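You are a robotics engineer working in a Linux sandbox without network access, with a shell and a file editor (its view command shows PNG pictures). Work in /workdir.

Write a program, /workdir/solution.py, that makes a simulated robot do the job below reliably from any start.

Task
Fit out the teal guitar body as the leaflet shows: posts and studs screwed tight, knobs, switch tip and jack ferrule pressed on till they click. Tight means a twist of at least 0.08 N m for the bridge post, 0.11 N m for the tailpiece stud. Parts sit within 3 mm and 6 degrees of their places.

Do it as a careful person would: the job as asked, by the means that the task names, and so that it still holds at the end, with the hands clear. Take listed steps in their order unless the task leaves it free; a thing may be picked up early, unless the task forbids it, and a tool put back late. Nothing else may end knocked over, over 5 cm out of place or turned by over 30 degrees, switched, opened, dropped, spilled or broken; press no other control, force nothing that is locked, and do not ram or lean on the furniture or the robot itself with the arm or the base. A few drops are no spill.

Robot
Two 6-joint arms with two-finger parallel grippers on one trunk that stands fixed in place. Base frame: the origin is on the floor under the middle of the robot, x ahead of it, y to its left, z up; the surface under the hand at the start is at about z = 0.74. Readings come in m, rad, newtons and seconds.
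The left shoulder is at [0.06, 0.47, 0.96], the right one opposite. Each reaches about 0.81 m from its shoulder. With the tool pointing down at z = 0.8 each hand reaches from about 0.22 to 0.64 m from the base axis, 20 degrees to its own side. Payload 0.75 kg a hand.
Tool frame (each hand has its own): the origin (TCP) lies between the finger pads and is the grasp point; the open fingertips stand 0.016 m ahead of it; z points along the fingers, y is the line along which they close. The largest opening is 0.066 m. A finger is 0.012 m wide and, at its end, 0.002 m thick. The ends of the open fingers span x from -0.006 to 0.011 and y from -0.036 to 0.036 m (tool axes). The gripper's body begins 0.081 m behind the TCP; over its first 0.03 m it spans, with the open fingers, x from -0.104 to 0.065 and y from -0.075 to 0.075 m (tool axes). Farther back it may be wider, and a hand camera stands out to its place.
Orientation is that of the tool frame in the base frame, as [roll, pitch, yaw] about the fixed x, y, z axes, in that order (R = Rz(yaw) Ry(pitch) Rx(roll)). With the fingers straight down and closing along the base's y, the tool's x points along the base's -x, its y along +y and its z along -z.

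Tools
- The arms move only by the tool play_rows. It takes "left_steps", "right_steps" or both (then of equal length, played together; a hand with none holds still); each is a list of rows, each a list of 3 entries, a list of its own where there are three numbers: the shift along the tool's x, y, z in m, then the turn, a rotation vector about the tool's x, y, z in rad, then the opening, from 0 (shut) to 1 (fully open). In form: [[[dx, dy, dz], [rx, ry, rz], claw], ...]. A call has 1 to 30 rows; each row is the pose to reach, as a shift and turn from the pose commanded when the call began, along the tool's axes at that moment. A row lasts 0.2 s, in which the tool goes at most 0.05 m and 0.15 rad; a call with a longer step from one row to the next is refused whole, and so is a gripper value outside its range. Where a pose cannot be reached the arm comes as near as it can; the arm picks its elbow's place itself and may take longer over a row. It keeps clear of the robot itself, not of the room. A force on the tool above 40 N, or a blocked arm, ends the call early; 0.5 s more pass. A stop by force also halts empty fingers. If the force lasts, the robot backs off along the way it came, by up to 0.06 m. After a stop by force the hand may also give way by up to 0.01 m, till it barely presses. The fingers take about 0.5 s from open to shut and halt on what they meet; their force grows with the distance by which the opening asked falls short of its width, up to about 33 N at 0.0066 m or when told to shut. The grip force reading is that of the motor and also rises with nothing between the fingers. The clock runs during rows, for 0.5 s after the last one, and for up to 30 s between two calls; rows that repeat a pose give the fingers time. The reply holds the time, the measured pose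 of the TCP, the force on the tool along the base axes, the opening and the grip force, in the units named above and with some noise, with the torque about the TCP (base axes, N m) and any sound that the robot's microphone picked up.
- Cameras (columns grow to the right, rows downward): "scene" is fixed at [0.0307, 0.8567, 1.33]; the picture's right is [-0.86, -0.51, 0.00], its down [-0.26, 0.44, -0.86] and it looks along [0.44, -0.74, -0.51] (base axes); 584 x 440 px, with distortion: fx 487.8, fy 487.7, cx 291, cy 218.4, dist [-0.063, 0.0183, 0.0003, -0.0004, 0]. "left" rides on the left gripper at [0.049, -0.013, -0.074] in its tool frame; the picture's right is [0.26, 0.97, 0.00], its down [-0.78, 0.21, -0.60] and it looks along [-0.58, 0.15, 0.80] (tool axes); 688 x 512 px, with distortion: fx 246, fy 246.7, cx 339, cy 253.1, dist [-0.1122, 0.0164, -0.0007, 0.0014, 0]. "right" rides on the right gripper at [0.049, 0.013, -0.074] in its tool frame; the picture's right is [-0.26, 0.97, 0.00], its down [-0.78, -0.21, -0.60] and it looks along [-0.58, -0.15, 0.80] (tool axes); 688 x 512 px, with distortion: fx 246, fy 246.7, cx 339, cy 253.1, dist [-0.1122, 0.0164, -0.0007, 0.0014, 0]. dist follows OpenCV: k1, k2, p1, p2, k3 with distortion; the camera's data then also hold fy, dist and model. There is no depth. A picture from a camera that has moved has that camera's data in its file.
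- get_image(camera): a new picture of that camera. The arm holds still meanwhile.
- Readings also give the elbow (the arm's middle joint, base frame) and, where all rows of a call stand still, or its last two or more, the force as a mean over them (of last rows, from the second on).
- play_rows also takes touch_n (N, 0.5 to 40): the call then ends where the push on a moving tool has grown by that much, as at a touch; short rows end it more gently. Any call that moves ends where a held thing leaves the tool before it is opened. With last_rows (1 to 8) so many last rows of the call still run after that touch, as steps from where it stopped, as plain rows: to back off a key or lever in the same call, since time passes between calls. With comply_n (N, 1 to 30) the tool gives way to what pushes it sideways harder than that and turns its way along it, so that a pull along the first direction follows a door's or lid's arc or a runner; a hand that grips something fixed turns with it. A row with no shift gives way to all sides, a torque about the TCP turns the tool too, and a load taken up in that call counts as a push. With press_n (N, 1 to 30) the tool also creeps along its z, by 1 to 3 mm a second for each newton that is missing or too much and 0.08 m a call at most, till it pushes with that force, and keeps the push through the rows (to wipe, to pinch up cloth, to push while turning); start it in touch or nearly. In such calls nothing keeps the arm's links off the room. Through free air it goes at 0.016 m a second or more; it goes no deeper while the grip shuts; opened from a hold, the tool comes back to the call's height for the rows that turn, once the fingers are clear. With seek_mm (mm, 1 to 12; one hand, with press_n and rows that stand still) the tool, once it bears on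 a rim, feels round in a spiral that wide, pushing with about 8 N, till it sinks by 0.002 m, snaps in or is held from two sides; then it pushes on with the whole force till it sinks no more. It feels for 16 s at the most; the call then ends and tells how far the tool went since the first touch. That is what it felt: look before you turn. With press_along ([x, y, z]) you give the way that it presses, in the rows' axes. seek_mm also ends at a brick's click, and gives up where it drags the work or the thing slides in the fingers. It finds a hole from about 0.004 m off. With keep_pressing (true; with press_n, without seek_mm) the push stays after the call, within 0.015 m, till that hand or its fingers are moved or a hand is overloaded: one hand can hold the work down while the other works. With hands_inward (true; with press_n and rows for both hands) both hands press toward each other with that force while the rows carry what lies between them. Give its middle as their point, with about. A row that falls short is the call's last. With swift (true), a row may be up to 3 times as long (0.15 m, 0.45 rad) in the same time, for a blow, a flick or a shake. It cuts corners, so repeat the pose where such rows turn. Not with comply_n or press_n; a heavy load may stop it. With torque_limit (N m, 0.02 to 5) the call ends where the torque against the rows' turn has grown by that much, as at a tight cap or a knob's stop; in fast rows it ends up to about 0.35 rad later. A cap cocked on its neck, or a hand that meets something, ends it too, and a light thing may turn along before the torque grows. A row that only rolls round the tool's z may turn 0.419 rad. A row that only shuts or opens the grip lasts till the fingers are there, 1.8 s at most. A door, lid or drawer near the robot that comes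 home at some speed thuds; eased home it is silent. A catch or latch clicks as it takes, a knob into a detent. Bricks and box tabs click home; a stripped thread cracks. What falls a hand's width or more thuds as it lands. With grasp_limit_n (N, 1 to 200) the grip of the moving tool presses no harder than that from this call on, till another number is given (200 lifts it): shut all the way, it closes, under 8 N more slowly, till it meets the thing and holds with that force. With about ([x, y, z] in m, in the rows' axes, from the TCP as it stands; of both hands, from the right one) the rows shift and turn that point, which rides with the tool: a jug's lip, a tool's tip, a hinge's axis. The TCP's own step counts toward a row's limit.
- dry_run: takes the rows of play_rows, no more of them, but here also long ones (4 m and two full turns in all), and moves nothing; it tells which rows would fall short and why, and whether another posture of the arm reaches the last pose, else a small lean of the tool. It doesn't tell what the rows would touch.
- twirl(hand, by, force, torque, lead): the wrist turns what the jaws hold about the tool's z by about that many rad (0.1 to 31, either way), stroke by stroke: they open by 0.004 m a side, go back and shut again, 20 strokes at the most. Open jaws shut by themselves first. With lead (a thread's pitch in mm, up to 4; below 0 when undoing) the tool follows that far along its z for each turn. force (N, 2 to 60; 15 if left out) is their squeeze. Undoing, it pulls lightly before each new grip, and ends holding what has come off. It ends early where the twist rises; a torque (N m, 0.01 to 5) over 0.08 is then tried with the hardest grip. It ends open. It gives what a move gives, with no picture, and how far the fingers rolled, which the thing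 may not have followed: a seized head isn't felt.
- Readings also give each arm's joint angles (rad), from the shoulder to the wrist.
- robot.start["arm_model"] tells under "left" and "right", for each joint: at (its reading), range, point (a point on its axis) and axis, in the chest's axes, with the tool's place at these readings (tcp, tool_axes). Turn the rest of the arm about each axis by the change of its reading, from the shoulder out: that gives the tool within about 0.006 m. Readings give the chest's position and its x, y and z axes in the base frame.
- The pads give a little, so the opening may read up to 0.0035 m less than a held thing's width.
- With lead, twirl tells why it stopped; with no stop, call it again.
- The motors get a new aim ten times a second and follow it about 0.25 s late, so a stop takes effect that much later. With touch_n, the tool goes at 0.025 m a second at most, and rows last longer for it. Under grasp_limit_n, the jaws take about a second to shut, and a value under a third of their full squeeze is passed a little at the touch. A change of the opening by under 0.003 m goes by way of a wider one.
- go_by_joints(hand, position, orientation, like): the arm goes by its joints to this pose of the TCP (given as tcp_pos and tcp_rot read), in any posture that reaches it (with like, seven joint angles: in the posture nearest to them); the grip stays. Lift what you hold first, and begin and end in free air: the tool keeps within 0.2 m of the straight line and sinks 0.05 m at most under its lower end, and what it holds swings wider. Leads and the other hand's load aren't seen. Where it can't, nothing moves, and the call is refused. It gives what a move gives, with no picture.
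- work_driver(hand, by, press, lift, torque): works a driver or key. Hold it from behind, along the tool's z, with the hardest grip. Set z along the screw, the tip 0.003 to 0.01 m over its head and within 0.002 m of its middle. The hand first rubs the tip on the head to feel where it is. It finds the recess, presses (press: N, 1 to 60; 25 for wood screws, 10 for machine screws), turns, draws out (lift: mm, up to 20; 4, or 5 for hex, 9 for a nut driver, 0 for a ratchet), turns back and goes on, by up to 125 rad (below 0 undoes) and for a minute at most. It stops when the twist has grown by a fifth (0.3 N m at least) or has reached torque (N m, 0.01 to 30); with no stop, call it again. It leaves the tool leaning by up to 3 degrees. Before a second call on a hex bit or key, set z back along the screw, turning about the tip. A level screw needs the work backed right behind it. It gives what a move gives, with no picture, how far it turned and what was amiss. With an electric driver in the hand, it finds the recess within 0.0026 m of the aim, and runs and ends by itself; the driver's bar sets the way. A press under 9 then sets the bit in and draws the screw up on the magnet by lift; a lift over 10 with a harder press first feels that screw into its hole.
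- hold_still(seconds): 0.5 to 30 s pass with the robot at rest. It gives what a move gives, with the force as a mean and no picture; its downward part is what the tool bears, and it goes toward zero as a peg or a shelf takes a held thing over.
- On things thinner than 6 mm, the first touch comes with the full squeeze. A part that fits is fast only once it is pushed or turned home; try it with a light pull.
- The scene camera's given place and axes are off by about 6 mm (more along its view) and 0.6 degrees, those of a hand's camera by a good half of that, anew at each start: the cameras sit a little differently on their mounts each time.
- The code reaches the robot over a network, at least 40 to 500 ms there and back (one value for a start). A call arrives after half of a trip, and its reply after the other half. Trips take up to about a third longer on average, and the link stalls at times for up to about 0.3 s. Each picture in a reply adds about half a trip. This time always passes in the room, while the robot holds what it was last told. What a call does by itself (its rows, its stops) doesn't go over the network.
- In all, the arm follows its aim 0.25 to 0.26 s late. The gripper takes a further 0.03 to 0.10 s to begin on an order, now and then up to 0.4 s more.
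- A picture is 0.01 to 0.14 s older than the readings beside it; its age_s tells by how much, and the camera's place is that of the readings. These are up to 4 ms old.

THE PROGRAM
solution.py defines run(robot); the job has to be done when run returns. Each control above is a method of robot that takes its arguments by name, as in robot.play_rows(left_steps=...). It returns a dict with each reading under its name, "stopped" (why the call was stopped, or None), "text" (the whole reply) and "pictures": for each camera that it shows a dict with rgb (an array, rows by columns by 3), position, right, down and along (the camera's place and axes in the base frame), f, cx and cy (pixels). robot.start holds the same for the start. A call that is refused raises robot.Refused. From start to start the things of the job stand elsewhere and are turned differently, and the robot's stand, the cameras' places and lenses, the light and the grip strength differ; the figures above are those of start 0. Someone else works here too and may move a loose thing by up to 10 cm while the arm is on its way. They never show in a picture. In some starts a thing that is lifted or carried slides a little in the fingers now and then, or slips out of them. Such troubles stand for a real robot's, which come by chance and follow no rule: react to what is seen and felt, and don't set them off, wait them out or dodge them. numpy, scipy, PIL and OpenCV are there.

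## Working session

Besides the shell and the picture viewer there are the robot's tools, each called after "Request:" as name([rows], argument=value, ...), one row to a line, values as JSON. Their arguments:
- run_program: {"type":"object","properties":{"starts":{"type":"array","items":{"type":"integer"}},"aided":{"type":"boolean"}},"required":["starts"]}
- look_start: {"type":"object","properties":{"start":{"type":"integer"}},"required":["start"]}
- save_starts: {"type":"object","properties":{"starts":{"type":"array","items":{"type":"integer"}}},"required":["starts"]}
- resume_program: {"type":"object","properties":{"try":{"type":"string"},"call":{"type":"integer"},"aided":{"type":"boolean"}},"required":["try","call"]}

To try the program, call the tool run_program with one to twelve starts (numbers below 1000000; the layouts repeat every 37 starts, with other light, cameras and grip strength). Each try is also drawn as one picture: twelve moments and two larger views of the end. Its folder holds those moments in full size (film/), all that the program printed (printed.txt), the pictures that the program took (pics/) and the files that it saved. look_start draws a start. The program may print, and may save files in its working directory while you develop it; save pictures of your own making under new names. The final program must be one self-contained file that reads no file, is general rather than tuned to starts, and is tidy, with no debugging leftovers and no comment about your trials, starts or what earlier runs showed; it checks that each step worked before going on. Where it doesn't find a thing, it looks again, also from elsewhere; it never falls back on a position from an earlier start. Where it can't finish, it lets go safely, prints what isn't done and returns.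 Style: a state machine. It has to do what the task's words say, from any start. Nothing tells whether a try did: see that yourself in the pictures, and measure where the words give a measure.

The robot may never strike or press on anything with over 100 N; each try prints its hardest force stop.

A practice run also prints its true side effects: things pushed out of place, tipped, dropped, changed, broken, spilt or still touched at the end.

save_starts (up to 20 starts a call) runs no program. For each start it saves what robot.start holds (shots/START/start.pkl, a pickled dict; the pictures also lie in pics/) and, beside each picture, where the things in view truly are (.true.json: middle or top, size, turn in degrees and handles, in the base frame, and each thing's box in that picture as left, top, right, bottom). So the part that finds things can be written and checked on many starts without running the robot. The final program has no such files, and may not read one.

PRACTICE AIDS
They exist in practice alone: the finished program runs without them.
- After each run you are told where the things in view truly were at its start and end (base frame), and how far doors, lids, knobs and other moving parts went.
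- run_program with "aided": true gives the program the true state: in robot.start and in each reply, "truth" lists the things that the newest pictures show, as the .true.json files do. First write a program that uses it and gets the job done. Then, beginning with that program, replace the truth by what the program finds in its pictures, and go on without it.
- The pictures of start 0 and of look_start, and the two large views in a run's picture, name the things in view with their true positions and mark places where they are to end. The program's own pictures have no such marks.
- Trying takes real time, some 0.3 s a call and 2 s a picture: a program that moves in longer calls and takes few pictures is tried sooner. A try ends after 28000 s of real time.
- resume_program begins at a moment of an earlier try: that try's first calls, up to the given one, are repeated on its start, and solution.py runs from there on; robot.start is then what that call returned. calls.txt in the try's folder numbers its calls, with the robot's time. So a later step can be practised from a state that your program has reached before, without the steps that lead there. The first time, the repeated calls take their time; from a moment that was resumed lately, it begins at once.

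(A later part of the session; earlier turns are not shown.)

```bash
cd /workdir/dev && cat src/h_job.py | head -420
```

```text
# ---------------------------------------------------------------- a part in the hand

class Load:
    """A part and the hand that holds it, or is about to, on the way down to a target.

    The target is a pose of the part in the body's frame, the hold its pose in the tool's frame.
    Heights are those of the part's base over the target, in mm.
    """

    def __init__(self, bench, arm, part, hold):
        self.bench, self.arm, self.part, self.hold = bench, arm, part, hold
        self.target, self.offset, self.anchor, self.gap = np.eye(4), np.zeros(6), np.zeros(3), 0.0

    def lost(self):
        self.part.pose = self.arm.pose @ self.hold
        return self.arm.gap < max(1.5 * MM, min(self.gap - 6 * MM, 0.6 * self.gap))

    def goal(self, height):
        return shifted(self.bench.body @ self.target @ inverse(self.hold), UP * height * MM)

    def error(self):
        """The twist from the target to the part's base."""
        return -self.arm.miss(self.goal(0), self.hold[:3, 3])

    def height(self):
        return self.error()[2] / MM

    def off_centre(self):
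        """How far the part's ends lie beside their places, in mm."""
        error, kind = self.error(), self.part.kind
        return (norm(error[:2]) + abs(error[5]) * kind.radius * 0.8 * bool(kind.period)) / MM

    def sway(self, tool):
        """The lean that leaves the wrist over its anchor. The big joints stick, so the wrist does the fine work."""
        return np.cross(UP, self.anchor - self.arm.linkage.wrist(tool)) / 0.22

    def hover(self, height, relief, points, margin):
        self.offset, self.anchor = np.zeros(6), self.arm.linkage.wrist(self.goal(0))
        return self.arm.travel(self.goal(height), relief, points, margin)

    def command(self, height, push=0.0, aside=0.0):
        base = apply(self.goal(height), self.hold[:3, 3])
        twist = self.offset + aside
        twist[3:5] = self.sway(twisted(self.goal(height), twist, base))[:2]
        return self.arm.aim(twisted(self.goal(height), twist, base), push)

    def sink(self, height, push=0.0):
        return self.arm.slide(self.command(height, push), step=4 * MM)

    def line_up(self, *heights):
        for height in heights:
            self.sink(height)
            self.offset -= (self.error() - np.eye(6)[2] * height * MM) * (0.7, 0.7, 0.5, 0, 0, 0.7)
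            self.offset = np.clip(self.offset, -0.008, 0.008)

    def settle(self, height, level, low, high):
        """Comes to rest in free air, at most so many mm beside, below and above a height."""
        for attempt in range(3):
            if attempt:
                self.arm.rise(9 * MM, 6 * MM)
            self.line_up(*(height + above for above in (9, 4) if self.height() > height + above + 2))
            for _ in range(5):
                self.line_up(height + (high - low) / 2 + 0.3)
                if self.height() < height - low:
                    break
                if self.off_centre() < level and self.height() < height + high:
                    return True
            else:
                break
        return False

    def stir(self, top, bottom, radius, push):
        """Bears down while the aim goes round a small circle, beginning on the shoulder's side."""
        x, y, _ = -self.arm.linkage.wrist(self.arm.pose)
        kind, count = self.part.kind, max(6, int(4 * radius))
        circle = np.zeros((count + 1, 6))
        circle[:-1, :3] = around(radius * MM, count) @ rot_z(np.arctan2(y, x) - 2).T
        circle[:-1, 5] = bool(kind.period) * 0.3 * radius * MM / kind.radius * np.sin(np.arange(count) * np.pi / 2)
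        heights = np.maximum(top + (bottom - top) * np.arange(1, count + 2) / 5, bottom)
        self.arm.slide(*(self.command(height, push, aside) for height, aside in zip(heights, circle)))

    def feel_in(self, top, bottom):
        """Feels for the seat in growing circles; tells whether the part has sunk to the bottom height."""
        for n, radius in enumerate((1.1, 1.9, 2.7, 3.5)):
            self.stir(bottom if n else top, bottom - 0.5, radius, min(1 + n, 3))
            if self.height() < bottom:
                return True
            self.offset -= 0.4 * self.error() * (1, 1, 0, 0, 0, 1)
        return False

    def work_down(self, bottom, slack):
        """Lets a part that has found its seat slide down; tells whether it has come near the bottom."""
        stalls = 0
        while self.height() > bottom + 0.5 and stalls < (1 if self.height() < bottom + slack else 3):
            before = self.height()
            self.stir(before, max(before - 5, bottom - 0.3), 1.1 + 0.9 * stalls, 2.5 + stalls)
            stalls += self.height() > before - 0.7
        return self.height() < bottom + slack

    def inspect(self):
        """Looks how the part lies in the fingers; tells whether it was seen there."""
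        arm, kind = self.arm, self.part.kind
        self.part.pose = arm.pose @ self.hold
        shot = self.bench.look(arm)
        tool, pinch = arm.pose, apply(arm.pose, PAD_END)
        firm = looseness((1.5, 0.3, 0.15), (0.2, 0.2, 1.5), tool[:3, :3])
        fit = fit_shape([shot], kind.shape, tool @ self.hold, firm, pivot=pinch)
        slipped = search_shape([shot], kind.shape, fit.pose, looseness((2.5, 0.6, 2.5), (3, 7, 3), tool[:3, :3]),
                               0.85 * kind.support, 40, pinch)
        change = twist_between(fit.pose, slipped.pose)
        if slipped.support > fit.support + 0.05 and (norm(change[:3]) > 3 * MM or norm(change[3:]) > 0.04):
            fit = slipped
        if fit.support > 0.55 * kind.support:
            self.hold, self.part.pose = inverse(tool) @ fit.pose, fit.pose
        return fit.support > 0.55 * kind.support

    def let_go(self):
        arm = self.arm
        self.part.pose = tidied(self.part.kind, arm.pose @ self.hold)
        arm.slide(arm.aim(arm.pose, sinking=0))
        arm.grip(arm.gap + SPARE)
        arm.rise(30 * MM, 8 * MM)


class Screw(Load):
    """A screw that stands in its bushing, and the hand that turns it by rolling its wrist."""

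    def __init__(self, bench, part):
        self.thread, self.home, seat = part.step.thread, part.step.home, bench.body @ part.step.seat()
        self.level, self.opening = self.thread.start, self.thread.grip.width * MM + 8 * MM
        pinch = apply(seat, np.array(self.thread.grip.point) * MM)
        arm = min(bench.arms, key=lambda each: norm(pinch - each.linkage.shoulder))
        beyond = norm((pinch - arm.linkage.shoulder)[:2]) - 0.584
        tool = arm.over(pinch, lean=max(0, beyond) / (arm.linkage.HAND + FINGERTIP)) @ frame(-FINGERTIP * UP)
        rolls = np.arange(-2.7, 2.71, 0.05)
        tools = np.array([tool @ spun(roll) for roll in rolls - arm.joints(tool)[5]])
        points = hand_points(self.opening)
        dips = pinch[2] - (tools[:, 2, :3] @ points.T + tools[:, 2, 3:]).min(1)
        fine = (dips < max(2.2 * MM, dips.min() + 1.9 * MM)) & (bench.relief(but=part).cost(points, tools) < Route.HOPELESS)
        runs = np.flatnonzero(np.diff(np.r_[0, fine, 0])).reshape(-1, 2)
        first, last = max(runs, key=np.ptp, default=(40, 68))
        super().__init__(bench, arm, part, inverse(tools[first]) @ seat)
        self.target, self.span = part.step.seat(0), rolls[last - 1] - rolls[first]

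    def centre(self):
        """Puts the open fingers round the screw, with the arm's weight off them."""
        if self.off_centre() > 1.5 or not -1.0 < self.height() - self.level < 1.6:
            if self.height() < self.level - 1.0:
                self.arm.rise(7 * MM, 6 * MM)
            self.settle(self.level, 1.0, 0.6, 1.4)
            self.sink(self.level, -3)

    def stroke(self, squeeze, pace, torque):
        """Turns the screw once through the span, or till it resists with the torque; tells whether it did."""
        arm, start = self.arm, self.arm.joints()[5]
        resisted = not arm.roll(self.span, 0, pace, grasp_limit_n=squeeze, torque_limit=torque)
        turned, self.gap = arm.joints()[5] - start, arm.gap
        self.level = max(self.home, self.level - self.thread.pitch * turned / (2 * np.pi))
        if self.height() < self.home - 1.5:
            arm.grip(self.opening, grasp_limit_n=200)
            arm.rise(6 * MM, 6 * MM)
        arm.roll(-turned, self.opening, grasp_limit_n=200)
        return resisted


# ---------------------------------------------------------------- the job

class State(Enum):
    SURVEY = auto()
    NEXT_STEP = auto()
    SEARCH = auto()
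    PLAN = auto()
    APPROACH = auto()
    TAKE = auto()
    CARRY = auto()
    SET_DOWN = auto()
    INSERT = auto()
    PRESS = auto()
    REACH_SCREW = auto()
    RUN_DOWN = auto()
    TIGHTEN = auto()
    VERIFY = auto()
    WITHDRAW = auto()
    END = auto()


class Job:
    """The state machine. Each state is the method of its name, which returns the next state."""

    MOST_GRASPS, MOST_INSERTIONS = 12, 4

    def __init__(self, robot):
        self.robot, self.bench = robot, Bench(robot)
        self.arm = self.step = self.part = self.route = self.grasp = self.turn = self.load = None
        self.last_seen = None
        self.grasps = self.insertions = self.searches = 0

    def run(self, state=State.SURVEY):
        while state is not State.END:
            state = getattr(self, state.name.lower())()

    def steps_left(self):
        return [step for step in LEAFLET if not any(part.step is step and part.fast for part in self.bench.parts)]

    def park(self, arm):
        if arm.pose[2, 3] < FACE + 70 * MM:
            arm.rise(FACE + 90 * MM - arm.pose[2, 3], 40 * MM)
        arm.swing(arm.over((0.32, 0.38 * arm.side, 0.94)))

    def use(self, arm):
        if self.arm not in (None, arm):
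            self.park(self.arm)
        self.arm = arm

    def view(self, point, yaw=None, lean=0.0, **options):
        self.arm.swing(self.arm.over(point, yaw, lean))
        return self.bench.look(self.arm, **options)

    def calibrate(self, arm):
        """Finds the hand's camera and the arm's errors; returns the shots of the body."""
        side = arm.side
        for x, y in ((0.5, 0.4), (0.42, 0.25), (0.56, 0.5)):
            arm.swing(arm.over((x, y * side, 0.92)))
            if arm.find_mount():
                break
        for x, y in ((0.36, 0.11), (0.4, 0.06), (0.36, 0.2)):
            arm.swing(arm.over((x, 0.03 + y * side, 0.98)))
            if self.bench.find_body(arm):
                y = np.clip((self.bench.body[1, 3] - 0.05) * side + 0.08, 0.05, 0.3) * side
                return [self.view(point, yaw * side, reaches=(9, 6, 4, 3, 2, 1.5))
                        for point, yaw in (((0.44, y, 0.93), -1.5), ((0.42, y, 0.9), 0.6))]
        return []

    def sweep(self, y=0.36, yaw=None):
        """Shots of the arm's side of the table, and the patch that they cover."""
        side = self.arm.side
        shots = [self.view((x, y * side, 0.94), yaw, lean) for x, lean in ((0.32, 0), (0.44, 0), (0.56, 0), (0.65, 0.35))]
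        return shots, Patch((0.22, min(0, 0.66 * side)), (0.82, max(0.05, 0.72 * side)))

    def survey(self):
        bench, overview = self.bench, []
        self.park(bench.arms[1])
        for arm in bench.arms:
            self.use(arm)
            body_shots = self.calibrate(arm)
            if not body_shots:
                print("The guitar body was not found.")
                return State.WITHDRAW
            shots, patch = self.sweep()
            overview += body_shots + shots[2:]
            shots = [shot.without([apply(bench.body, BODY.rim * MM)], 1) for shot in shots + body_shots]
            for kind in bench.SIDES[arm.name]:
                bench.search(shots, patch, kind, [kind.shelf])
                if kind is GUARD and not bench.missing(GUARD):
                    bench.fixtures += TRAY.solids(bench.parts[-1].pose)
        bench.add_leaflet(overview)
        return State.NEXT_STEP

    def next_step(self):
        """Takes the steps in their order. Both screws of a pair are put in before either is turned."""
        steps = self.steps_left()
        if not steps:
            return State.WITHDRAW
        seated = {part.step: part for part in self.bench.parts}
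        self.step = min((step for step in steps if step.kind is steps[0].kind), key=lambda step: step in seated)
        self.part, self.last_seen, self.grasps, self.searches = seated.get(self.step), None, 0, 0
        return State.REACH_SCREW if self.part else State.PLAN

    def miss_part(self):
        """Forgets a part that is no longer where it was."""
        self.bench.parts.remove(self.part)
        self.last_seen, self.searches = self.part.pose, 0
        return State.SEARCH

    def search(self):
        """Looks for the step's part, first where it was seen last and then everywhere."""
        bench, kind = self.bench, self.step.kind
        self.searches += 1 + (self.searches == 0 and self.last_seen is None)
        if self.searches > 7:
            print(f"No {kind.name} was found.")
            return State.WITHDRAW
        self.arm.opening = FULL_GAP
        self.arm.rise(max(0, FACE + 90 * MM - self.arm.pose[2, 3]), 30 * MM)
        if self.searches == 1:
            shots, patch = self.views_around(self.last_seen[:2, 3])
        else:
            home = kind in bench.SIDES["right"]
            self.use(bench.arms[home != (self.searches in (4, 7))])
            if self.searches in (3, 4):
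                shots, patch = self.views_around(bench.body[:2, 3] - (0.08, 0.04 - 0.1 * self.arm.side))
            else:
                shots, patch = self.sweep(*{5: (0.27, 0.5), 6: (0.48, -0.5)}.get(self.searches, ()))
        missing = bench.missing(kind)
        bench.search(shots, patch, kind, list(dict.fromkeys([kind.shelf, TABLE, FACE])))
        return State.PLAN if bench.missing(kind) < missing else State.SEARCH

    def views_around(self, spot):
        arm, shots = self.arm, []
        for shift in ((0.03, -0.05), (0.08, 0.02), (-0.02, 0.04)):
            point = np.array([*(spot + shift), 0.92])
            point[0] = np.clip(point[0], 0.28, 0.65)
            beyond = norm((point - arm.linkage.shoulder)[:2]) - 0.56
            shots.append(self.view(point, lean=np.clip(beyond / arm.linkage.HAND, 0, 0.5)))
        return shots, Patch(spot - 0.17, spot + 0.17)

    def plan(self):
        loose = [part for part in self.bench.parts if part.kind is self.step.kind and not part.step]
        if not loose:
            return State.SEARCH
        self.part = min(loose, key=lambda part: apart(part.pose, self.bench.body @ self.step.seat()))
        self.route = Route(self.bench, self.part, self.step)
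        arm, self.grasp, cost = self.route.first_grasp()
        self.grasps += 1
        if self.grasps > self.MOST_GRASPS or cost == np.inf:
            print(f"The {self.step.kind.name} could not be brought to its place.")
            return State.WITHDRAW
        self.turn = self.route.best_turn(arm, self.part.pose, self.grasp.tool, self.grasp.width + SPARE)[1]
        self.use(arm)
        return State.APPROACH

    def approach(self):
        """Brings the open hand over the part and looks whether it is still there."""
        arm, bench, part = self.arm, self.bench, self.part
        self.load = Load(bench, arm, part, inverse(self.turn @ self.grasp.tool))
        arm.opening = min(FULL_GAP, self.grasp.width + 24 * MM)
        self.hover_over_part()
        seen_twice = self.last_seen is not None and apart(self.last_seen, part.pose) < 8 * MM
        if bench.confirm(bench.look(arm), part) or seen_twice:
            return State.TAKE
        return self.miss_part()

    def hover_over_part(self):
        load, part = self.load, self.part
        load.target = inverse(self.bench.body) @ part.pose
        clearance = np.concatenate(part.solids())[:, 2].max() - apply(load.goal(0), PAD_END)[2]
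        load.hover(clearance / MM + 16, self.bench.relief(), hand_points(self.arm.opening), 22 * MM)

    def take(self):
        arm, load, part, width = self.arm, self.load, self.part, self.grasp.width
        arm.opening = min(FULL_GAP, width + SPARE)
        load.target = inverse(self.bench.body) @ part.pose
        if norm(load.sway(load.goal(0))) > 0.012:
            self.hover_over_part()
        load.settle(0, 1.0, 1.3, 1.1)
        planned, load.hold = load.hold, inverse(arm.pose) @ part.pose
        arm.grip(0, grasp_limit_n=200)
        load.gap, self.insertions = arm.gap, 0
        if abs(arm.gap + MM - width) > (3 if self.grasp.seats else 8) * MM or arm.gap < 3 * MM:
            if self.last_seen is not None and arm.gap < 3 * MM:
                self.bench.decoys.append(copy(part))
            arm.grip(width + SPARE)
            arm.rise(40 * MM)
            return self.miss_part()
        load.hold[1, 3] -= apply(load.hold @ inverse(planned), PAD_END)[1]
        return State.CARRY

    def carry(self):
        """Brings the part over its seat or a place to set it down, and looks at it there."""
        arm, load, route, step = self.arm, self.load, self.route, self.step
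        for _ in range(3):
            number, turn = route.destination(arm, load.hold, self.grasp.seats and self.insertions < self.MOST_INSERTIONS)
            load.target = (inverse(self.bench.body) @ route.places[number] if number else step.seat(0)) @ turn
            points = apply(load.hold, np.r_[step.kind.shape.corners, step.kind.filling[:80]])
            clear = route.relief.depths(points, load.goal(0)[None])[0, 0] / MM + 7
            load.hover(max(clear, 9 if number else step.entry + 9), route.relief, np.r_[points, hand_points(arm.gap)], 16 * MM)
            if load.lost():
                return self.miss_part()
            load.inspect()
            if norm(load.sway(load.goal(0))) < 0.015 and load.off_centre() < 6:
                break
        return State.SET_DOWN if number else State.INSERT

    def set_down(self):
        load = self.load
        load.line_up(5, 2)
        for height in (-0.7, -1.7, -3):
            load.sink(height)
            if load.height() < 0.7:
                break
        if load.lost():
            return self.miss_part()
        load.let_go()
        self.part.pose = tidied(self.step.kind, shifted(self.part.pose, -UP * (self.part.pose - self.bench.body @ load.target)[2, 3]))
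        self.last_seen = None
        return State.PLAN

    def insert(self):
        load, step = self.load, self.step
        self.insertions += 1
        load.line_up(step.entry + 5, step.entry + 2)
        if step.fixing is Fixing.LAID:
            for _ in range(8):
                load.sink(-0.5, 0.5)
                if load.off_centre() < 0.6:
                    break
                load.offset -= 0.6 * load.error() * (1, 1, 0, 0, 0, 1)
            entered = load.off_centre() < 0.6
        else:
            bottom = step.thread.start if step.thread else step.home
            slack = {Fixing.SCREWED: 1.7, Fixing.GUIDED: 2.5, Fixing.PRESSED: 4.5}[step.fixing]
            self.arm.sounds = ""
            entered = load.feel_in(step.entry, step.entry - 2.2) and load.work_down(bottom, slack)
        if load.lost():
            return State.VERIFY
        if not entered:
            self.arm.rise((step.entry + 12 - load.height()) * MM, 6 * MM)
            return State.CARRY
        if step.fixing is Fixing.PRESSED:
            return State.PRESS
        load.let_go()
        return State.VERIFY

    def press(self):
        load, step = self.load, self.step
        for push in (6, 10, 14, 18, 22, 26):
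            load.sink(step.home, push)
            if "snap" in self.bench.readings["text"]:
                break
        load.sink(step.home, 0)
        load.let_go()
```

```bash
cd /workdir/dev && sed -n 420,470p src/h_job.py && cat src/e_arm.py && cat y4.py y3.py
```

```text
        load.let_go()
        return State.VERIFY

    def reach_screw(self):
        self.load = screw = Screw(self.bench, self.part)
        self.use(screw.arm)
        screw.arm.opening = screw.opening
        screw.hover(screw.level + 24, self.bench.relief(), hand_points(screw.opening), 16 * MM)
        self.bench.look(screw.arm)
        return State.RUN_DOWN

    def run_down(self):
        self.load.centre()
        return State.TIGHTEN if self.load.stroke(12, 0.41, 0.07) else State.RUN_DOWN

    def tighten(self):
        return State.NEXT_STEP

    def verify(self):
        """Looks whether the part sits in its place."""
        bench, step, part = self.bench, self.step, self.part
        self.arm.grip(min(FULL_GAP, self.grasp.width + 26 * MM))
        bench.calibration.loosen_body(1 * MM)
        shot = bench.look(self.arm)
        height = step.thread.start if step.thread else step.home
        seat = shifted(bench.body @ self.load.target, UP * height * MM)
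        shape = step.kind.shape.above(-height - 0.5)
        fit = search_shape([shot], shape, seat, looseness((1.5, 1.5, 2), 3), 0.8 * step.kind.support, pivot=apply(seat, step.kind.middle))
        part.pose, part.step, part.fast = seat, step, not step.thread
        self.verdict = fit, twist_between(seat, fit.pose)
        return State.NEXT_STEP

    def withdraw(self):
        if self.arm.opening < MM:
            self.arm.grip(self.arm.gap + SPARE)
        self.park(self.arm)
        for step in self.steps_left():
            print(f"Not done: the {step.kind.name}.")
        return State.END


def run(robot):
    Job(robot).run()
# ---------------------------------------------------------------- the arms

DOWN = np.diag([-1.0, 1, -1])
PAD_END = np.array([FINGER_OFFSET, 0, FINGERTIP])


class Arm:
    """Moves one hand through true poses and takes its pictures."""

    STIFFNESS = np.array([600, 290, 280, 250, 110, 35.0])
    LONGEST = 0.6

    def __init__(self, robot, readings, calibration, name):
        self.robot, self.readings, self.calibration, self.name = robot, readings, calibration, name
        self.side = 1 if name == "left" else -1
        shoulder = np.add(readings["chest position"], readings["arm_model"][name]["point"][1])
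        self.linkage = Linkage(shoulder.round(3))
        self.command, self.opening, self.sounds = self.read(), FULL_GAP, ""
        self.mount = inverse(self.read()) @ camera_of(readings["pictures"][name])

    def reading(self, what):
        return np.array(self.readings[f"{self.name}_{what}"], float)

    def read(self):
        return frame(self.reading("tcp_pos"), Rotation.from_euler("xyz", self.reading("tcp_rot")).as_matrix())

    @property
    def pose(self):
        return self.calibration.true_pose(self, self.read())

    @property
    def gap(self):
        return float(self.reading("finger_gap"))

    def joints(self, pose=None):
        """The joint angles as they read now, or as they would read at a true pose."""
        if pose is None:
            return self.linkage.joints(self.read())
        wrist = self.linkage.wrist(pose)
        pose = shifted(pose, wrist * (1, 1, 0) * min(0, self.LONGEST / norm(wrist) - 1))
        return self.linkage.joints(self.calibration.read_pose(self, pose))

    def strain(self, poses):
        """How awkward poses are for the arm; infinite where they are out of its range."""
        q, stretch = self.linkage.joints(poses), self.linkage.stretch(poses)
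        shares = np.maximum(0, [(stretch - 0.57) / 0.026, (0.24 - stretch) / 0.08, (abs(q[..., 3]) - 1.2) / 1.2,
                                (0.6 - q[..., 4]) / 0.3, (q[..., 4] - 1.85) / 0.22, (abs(q[..., 5]) - 2.3) / 0.58])
        return np.where(shares.max(0) < 1, (shares ** 2).sum(0) + 0.1 * abs(q[..., 5]), np.inf)

    def over(self, point, yaw=None, lean=0.0):
        """The pose that points down at a point, leaning away from the shoulder."""
        x, y, _ = point - self.linkage.shoulder
        outward, yaw = np.arctan2(y, x), -0.26 * self.side if yaw is None else yaw
        return frame(point, rot_z(outward) @ rot_y(-lean) @ rot_z(yaw - outward) @ DOWN)

    def call(self, control, **arguments):
        reply = getattr(self.robot, control)(**arguments)
        self.readings.update(reply)
        self.sounds += str(reply.get("heard") or "")
        return reply

    def picture(self):
        return Shot(self.robot.get_image(camera=self.name)["pictures"][self.name])

    def look(self):
        shot, pose = self.picture(), self.pose
        shot.camera = pose @ self.mount
        return without_hand(shot, pose, self.gap)

    def find_mount(self):
        """Finds the camera's place on the hand from the outline of the open fingers."""
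        shot = self.picture()
        shot.camera = self.mount
        fit = fit_shape([shot], finger_shape(self.gap), np.eye(4), looseness(5, 0.22),
                        (30, 20, 12, 7, 4, 2, 1.5), self.mount[:3, 3])
        if fit.support > 0.85:
            self.mount = inverse(fit.pose) @ self.mount
        return fit.support > 0.85

    def lags(self, q):
        """By how much an aim must lead each joint: against its weight, and against its friction."""
        tool, points, _ = self.linkage.chain(q)
        reach, forearm = norm((points[3] + tool[:3, 3] - 2 * points[0])[:2]) / 2, norm((points[3] - points[2])[:2])
        return (np.array([0, -0.04 * reach, -0.03 * forearm, 0, 0, 0]),
                np.array([0.0015, 0.003 + 0.021 * reach, 0.005, 0.002, 0.002, 0.002]))

    def aim(self, pose, push=0.0, sinking=1):
        """The command with which the hand sinks (or rises) to a pose and bears down there with a force."""
        q = self.joints(pose)
        weight, friction = self.lags(q)
        give = push * self.linkage.jacobian(q)[2] / self.STIFFNESS
        return self.linkage.tool(q + weight + sinking * friction * np.eye(6)[1] - give)

    def play(self, commands, **options):
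        """Leads the command through the given ones; tells whether it got to the end."""
        for first in range(0, len(commands), 30):
            steps = [inverse(self.command) @ command for command in commands[first:first + 30]]
            rows = [[step[:3, 3].tolist(), rot_vector(step[:3, :3]).tolist(), self.opening / FULL_GAP] for step in steps]
            if self.call("play_rows", **{f"{self.name}_steps": rows}, **options)["stopped"]:
                self.command = self.read()
                return False
            self.command = commands[first + len(steps) - 1]
        return True

    def slide(self, *commands, step=30 * MM, **options):
        """Leads the command along straight lines."""
        rows = []
        for start, end in zip((self.command, *commands), commands):
            twist = twist_between(start, end)
            count = int(max(norm(twist[:3]) / step, norm(twist[3:]) / 0.145)) + 1
            rows += [twisted(start, twist * k / count) for k in range(1, count)] + [end]
        return self.play(rows, **options)

    def miss(self, pose, point=PAD_END):
        """The twist that is left from the tool to a pose, taken at a point of the tool."""
        return twist_between(self.pose @ frame(point), pose @ frame(point))

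    def rise(self, by, step=12 * MM):
        """Takes up the shoulder's slack and goes straight up."""
        return self.slide(*(self.aim(shifted(self.pose, UP * height), sinking=-1) for height in (0, by)), step=step)

    def swing(self, pose):
        """Goes by the joints, through free air."""
        goal = self.joints(pose)
        weight, friction = self.lags(goal)
        q = goal + weight + friction * np.sign(goal - self.joints())
        command, s = self.linkage.tool(q), -self.side
        reply = self.call("go_by_joints", hand=self.name, position=command[:3, 3].tolist(),
                          orientation=Rotation.from_matrix(command[:3, :3]).as_euler("xyz").tolist(),
                          like=[s * q[0], q[1], 0.0, q[2], s * q[3], q[4], s * q[5]])
        self.command = self.read() if reply["stopped"] else command

    def grip(self, opening, **options):
        self.opening = float(np.clip(opening, 0, FULL_GAP))
        return self.play([self.command], **options)

    def roll(self, angle, opening, pace=0.41, rest=0, **options):
        """Sets the fingers and then rolls the wrist; tells whether it got to the end."""
        start, before, self.opening = self.command, self.joints()[5], opening
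        turns = [*np.linspace(0, angle, int(abs(angle) / pace) + 2), *[angle] * rest]
        rows = [[[0, 0, 0], [0, 0, float(turn)], opening / FULL_GAP] for turn in turns]
        if not self.call("play_rows", **{f"{self.name}_steps": rows}, **options)["stopped"]:
            self.command = start @ spun(angle)
            return True
        self.command = self.read()
        self.slide(start @ spun(self.joints()[5] - before))
        return False

    def travel(self, goal, relief, points, margin):
        """Goes up, across and down to a pose, so that the tool's points clear the relief by a margin."""
        start, shares = self.pose, np.linspace(0, 1, 81)
        first, last = self.linkage.joints(start), self.linkage.joints(goal)
        path = np.array([self.linkage.tool(first + share * (last - first)) for share in shares])
        path[:, :3, 3] = start[:3, 3] + shares[:, None] * (goal - start)[:3, 3]
        turn = max(norm(twist_between(a, b)[3:]) for a, b in zip(path, path[1:]))
        stride = int(np.clip(min(0.135 / (turn + 1e-6), 80 * 36 * MM / (norm((goal - start)[:3, 3]) + 1e-6)), 1, 80))
        path[:, 2, 3] += np.maximum(0, relief.overlap(points, path) + margin)
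        path[-1, 2, 3] = max(path[-1, 2, 3], goal[2, 3] + 12 * MM)
        path[:, 2, 3] = maximum_filter1d(path[:, 2, 3], 4 * stride + 1)
        rising = [self.aim(pose, sinking=-1) for pose in (start, path[0], path[0]) if path[0, 2, 3] > start[2, 3] + 5 * MM]
        across = [self.aim(pose, sinking=0) for pose in path[::-stride][::-1]]
        sinking = [self.aim(shifted(goal, UP * height)) for height in np.array([60, 35, 18, 7, 0]) * MM
                   if height <= path[-1, 2, 3] - goal[2, 3] + 1e-6]
        return self.slide(*rising, *across, self.aim(path[-1], sinking=-0.5), *sinking, step=45 * MM)


def camera_of(picture):
    left, _, right = np.linalg.svd(np.array([picture["right"], picture["down"], picture["along"]], float).T)
    return frame(picture["position"], left @ right)


# ---------------------------------------------------------------- room for the hands

class Relief:
    """The height of everything on the table, as a raster, and widened by several margins."""

    LOW, CELL, SIZE = np.array([0.0, -0.9]), 1.5 * MM, (700, 1200)
    MARGINS = {1: 30.0, 2: 1.5, 4: 0.4, 7: 0.15}    # cells, and the cost of coming that near

    def __init__(self):
        self.heights = np.full(self.SIZE, TABLE, np.float32)

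    def cells(self, points):
        return np.clip(((points[..., :2] - self.LOW) / self.CELL).round().astype(np.int32), 0, np.subtract(self.SIZE, 1))

    def add(self, points, convex=True):
        """Raises the area within the points to the highest of them."""
        cells = self.cells(points)
        (top, left), (bottom, right) = cells.min(0), cells.max(0) + 1
        outline = np.ascontiguousarray((cells - (top, left))[:, ::-1], np.int32)
        area = np.zeros((bottom - top, right - left), np.float32)
        cv2.fillPoly(area, [cv2.convexHull(outline) if convex else outline], float(points[:, 2].max()))
        self.heights[top:bottom, left:right] = np.maximum(self.heights[top:bottom, left:right], area)

    @cached_property
    def layers(self):
        discs = [cv2.getStructuringElement(cv2.MORPH_ELLIPSE, (2 * n + 1, 2 * n + 1)) for n in self.MARGINS]
        return np.dstack([cv2.dilate(self.heights, disc) for disc in discs])

    def depths(self, points, poses):
        """For each pose and margin, how deep the deepest of the points lies."""
        placed = points @ np.swapaxes(poses[:, :3, :3], 1, 2) + poses[:, None, :3, 3]
        cells = self.cells(placed)
        return (self.layers[cells[..., 0], cells[..., 1]] - placed[..., 2:].astype(np.float32)).max(1)

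    def overlap(self, points, poses):
        return self.depths(points, poses)[:, -1]

    def cost(self, points, poses):
        """The fingertips may just reach the floor; anything deeper counts."""
        return np.clip(self.depths(points, poses) / MM - 2, 0, 1) @ list(self.MARGINS.values())


def hand_points(opening):
    """Points on the lower side of a hand, in the tool's frame."""
    corners = np.array([[(4.9, 0, 16), (-4.9, 0, 16), (-4.9, 2, 16), (4.9, 2, 16)],
                        [(21, 4.5, -38), (-24.5, 5.3, -38), (-18, 26, -38), (21, 26, -38)]], float)
    corners = np.concatenate([corners, (corners + np.roll(corners, 1, 1)) / 2], 1)
    finger = np.concatenate([corners[0] + share * (corners[1] - corners[0]) for share in np.linspace(0, 1, 7) ** 1.5])
    finger = finger * MM + (FINGER_OFFSET, opening / 2, 0)
    housing = [(x, y, -72) for x in (-108, -70, -35, 0, 35) for y in (-78, -40, 0, 40, 78) if x > -50 or abs(y) < 50]
    housing += [(68, y, -64) for y in (-35, 0, 35)]
    return np.r_[finger, finger * (1, -1, 1), np.array(housing) * MM]


def tighten(self):
    s = self.load; a = s.arm; k = ALL.index(self.step)
    s.centre()
    if k in (0, 3):
        for _ in range(3): a.roll(.03, s.opening, rest=3)
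        for d in [.015] * 6 + [.03] * 6 + [.06] * 3: a.roll(d, 0, rest=3, grasp_limit_n=20)
        for d in [.03] * 5 + [.06] * 3: a.roll(d, 0, rest=3, grasp_limit_n=200)
        for d in [-.015] * 8 + [-.05] * 4: a.roll(d, 0, rest=3, grasp_limit_n=200)
    else:
        for T in (.1, .15, .2, .25):
            a.roll(.6, 0, .02, grasp_limit_n=25, torque_limit=T); a.roll(-.05, s.opening, grasp_limit_n=200)
        for d in [-.012] * 6: a.roll(d, 0, rest=3, grasp_limit_n=200)
    a.grip(s.opening, grasp_limit_n=200); a.rise(.03); self.part.fast = True; self.part.pose = self.bench.body @ self.step.seat()
    return State.NEXT_STEP
Job.tighten = tighten
_rd = Job.run_down
def run_down(self):
    self.load.count = getattr(self.load, 'count', 0) + self.load.span
    return State.TIGHTEN if self.load.count > 50 else _rd(self)
Job.run_down = run_down
LEAFLET[:] = ALL[:6]
TN = {'amber knob': 'volume knob', 'black knob': 'tone knob'}
def truth(job):
    r = LOG.get_image(camera=job.arm.name); c = (job.bench.body @ job.step.seat())[:2, 3]; n = job.step.kind.name
    T = [t for t in r.get('truth') or [] if t['name'] == TN.get(n, n) and norm(np.array(t['centre'][:2]) - c) < .025]
    return T and {k: v for k, v in T[0].items() if k not in ('name', 'size', 'box', 'in_picture')}
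def screw(self):
    step, load, b = self.step, self.load, self.bench
    load.let_go()
    S = b.look(self.arm); f = search_shape([S], step.kind.shape.above(6), b.body @ step.seat(-5), looseness((.3, .3, 2), 2), .7); h = (f.pose[2, 3] - FACE) / MM; print('   height', h, truth(self))
    a, g, ang = self.route.stroke(b.body @ step.seat(), step.turning); self.use(a); print('   stroke', a.name, lean(g.tool), np.degrees(ang[[0, -1]]))
    if len(ang) > 25: ang = ang[(len(ang) - 25) // 2:][:25]
    tool = lambda t, dz=0: b.body @ step.seat(h + dz) @ spun(t) @ g.tool
    ld = Load(b, a, self.part, inverse(g.tool)); ld.target = step.seat(0) @ spun(ang[0])
    a.opening = g.width + SPARE; ld.hover(h + 22, b.relief(), hand_points(a.opening), .015); b.look(a); ld.settle(h, .8, 1.3, 1.1)
    hard = 0
    for k in range(16):
        F = (12, 12, 12, 20, 200, 200)[hard]
        a.grip(0, grasp_limit_n=F); o = []
        for part in np.array_split(ang[1:], 3):
            a.play([a.aim(tool(t), 1) for t in part]); o.append('%s T%.2f F%s' % (-a.miss(tool(part[-1]), FINGERTIP * UP)[[0, 1, 2, 5]] * U[:4], a.reading('wrist_torque')[2], a.reading('contact_force').round().astype(int)))
        a.play([a.aim(tool(ang[-1]), sinking=0.3)])
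        a.grip(g.width + SPARE, grasp_limit_n=200); tr = truth(self); print('    S', k, F, ' '.join(o), tr)
        if tr:
            h = (tr['centre'][2] - FACE - step.kind.height / 2) / MM; turn = tr['yaw']
            if k and abs(wrapped(np.radians(turn - last))) < .3 or hard: hard += 1
            last = turn
        if hard > 5: break
        a.play([a.aim(tool(t), sinking=0.3) for t in ang[::-1][1:]])
    a.rise(.03)
    return State.VERIFY
Job.screw = screw
def press(self):
    load, step, a, b = self.load, self.step, self.arm, self.bench
    print('   T', truth(self))
    for push in (6, 10, 14, 18, 22, 26, 30):
        load.sink(load.height() - .5, push)
        if "snap" in b.readings["text"]: load.sink(load.height() - .5, push + 4); break
    print('   T', truth(self))
    load.let_go(); print('   T', truth(self))
    if step.kind is FERRULE:
        top = step.kind.height / MM
        g = grasp_on(step.kind, Grip((0, 0, top), 0), 0); ld = Load(b, a, self.part, inverse(g.tool)); ld.target = step.seat(0) @ self.route.best_turn(a, b.body @ step.seat(), g.tool, 0)[1]
        a.grip(0); ld.hover(step.home + 12, b.relief(), hand_points(0), .01); ld.line_up(step.home + 7, step.home + 4)
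        for push in (2, 8, 14, 20, 26, 30, 34, 38):
            if not ld.sink(ld.height() - .5, push): break
        print('   T', truth(self)); a.rise(.03); print('   T', truth(self))
    return State.VERIFY
Job.press = press
_sv = Job.survey
def survey(self):
    r = _sv(self); y = self.bench.body[1, 3]
    LEAFLET[:] = [ALL[i] for i in (0, 2, 3)] if abs(y - .125) < .01 or y < .029 else ALL[10:]
    return r
Job.survey = survey
```

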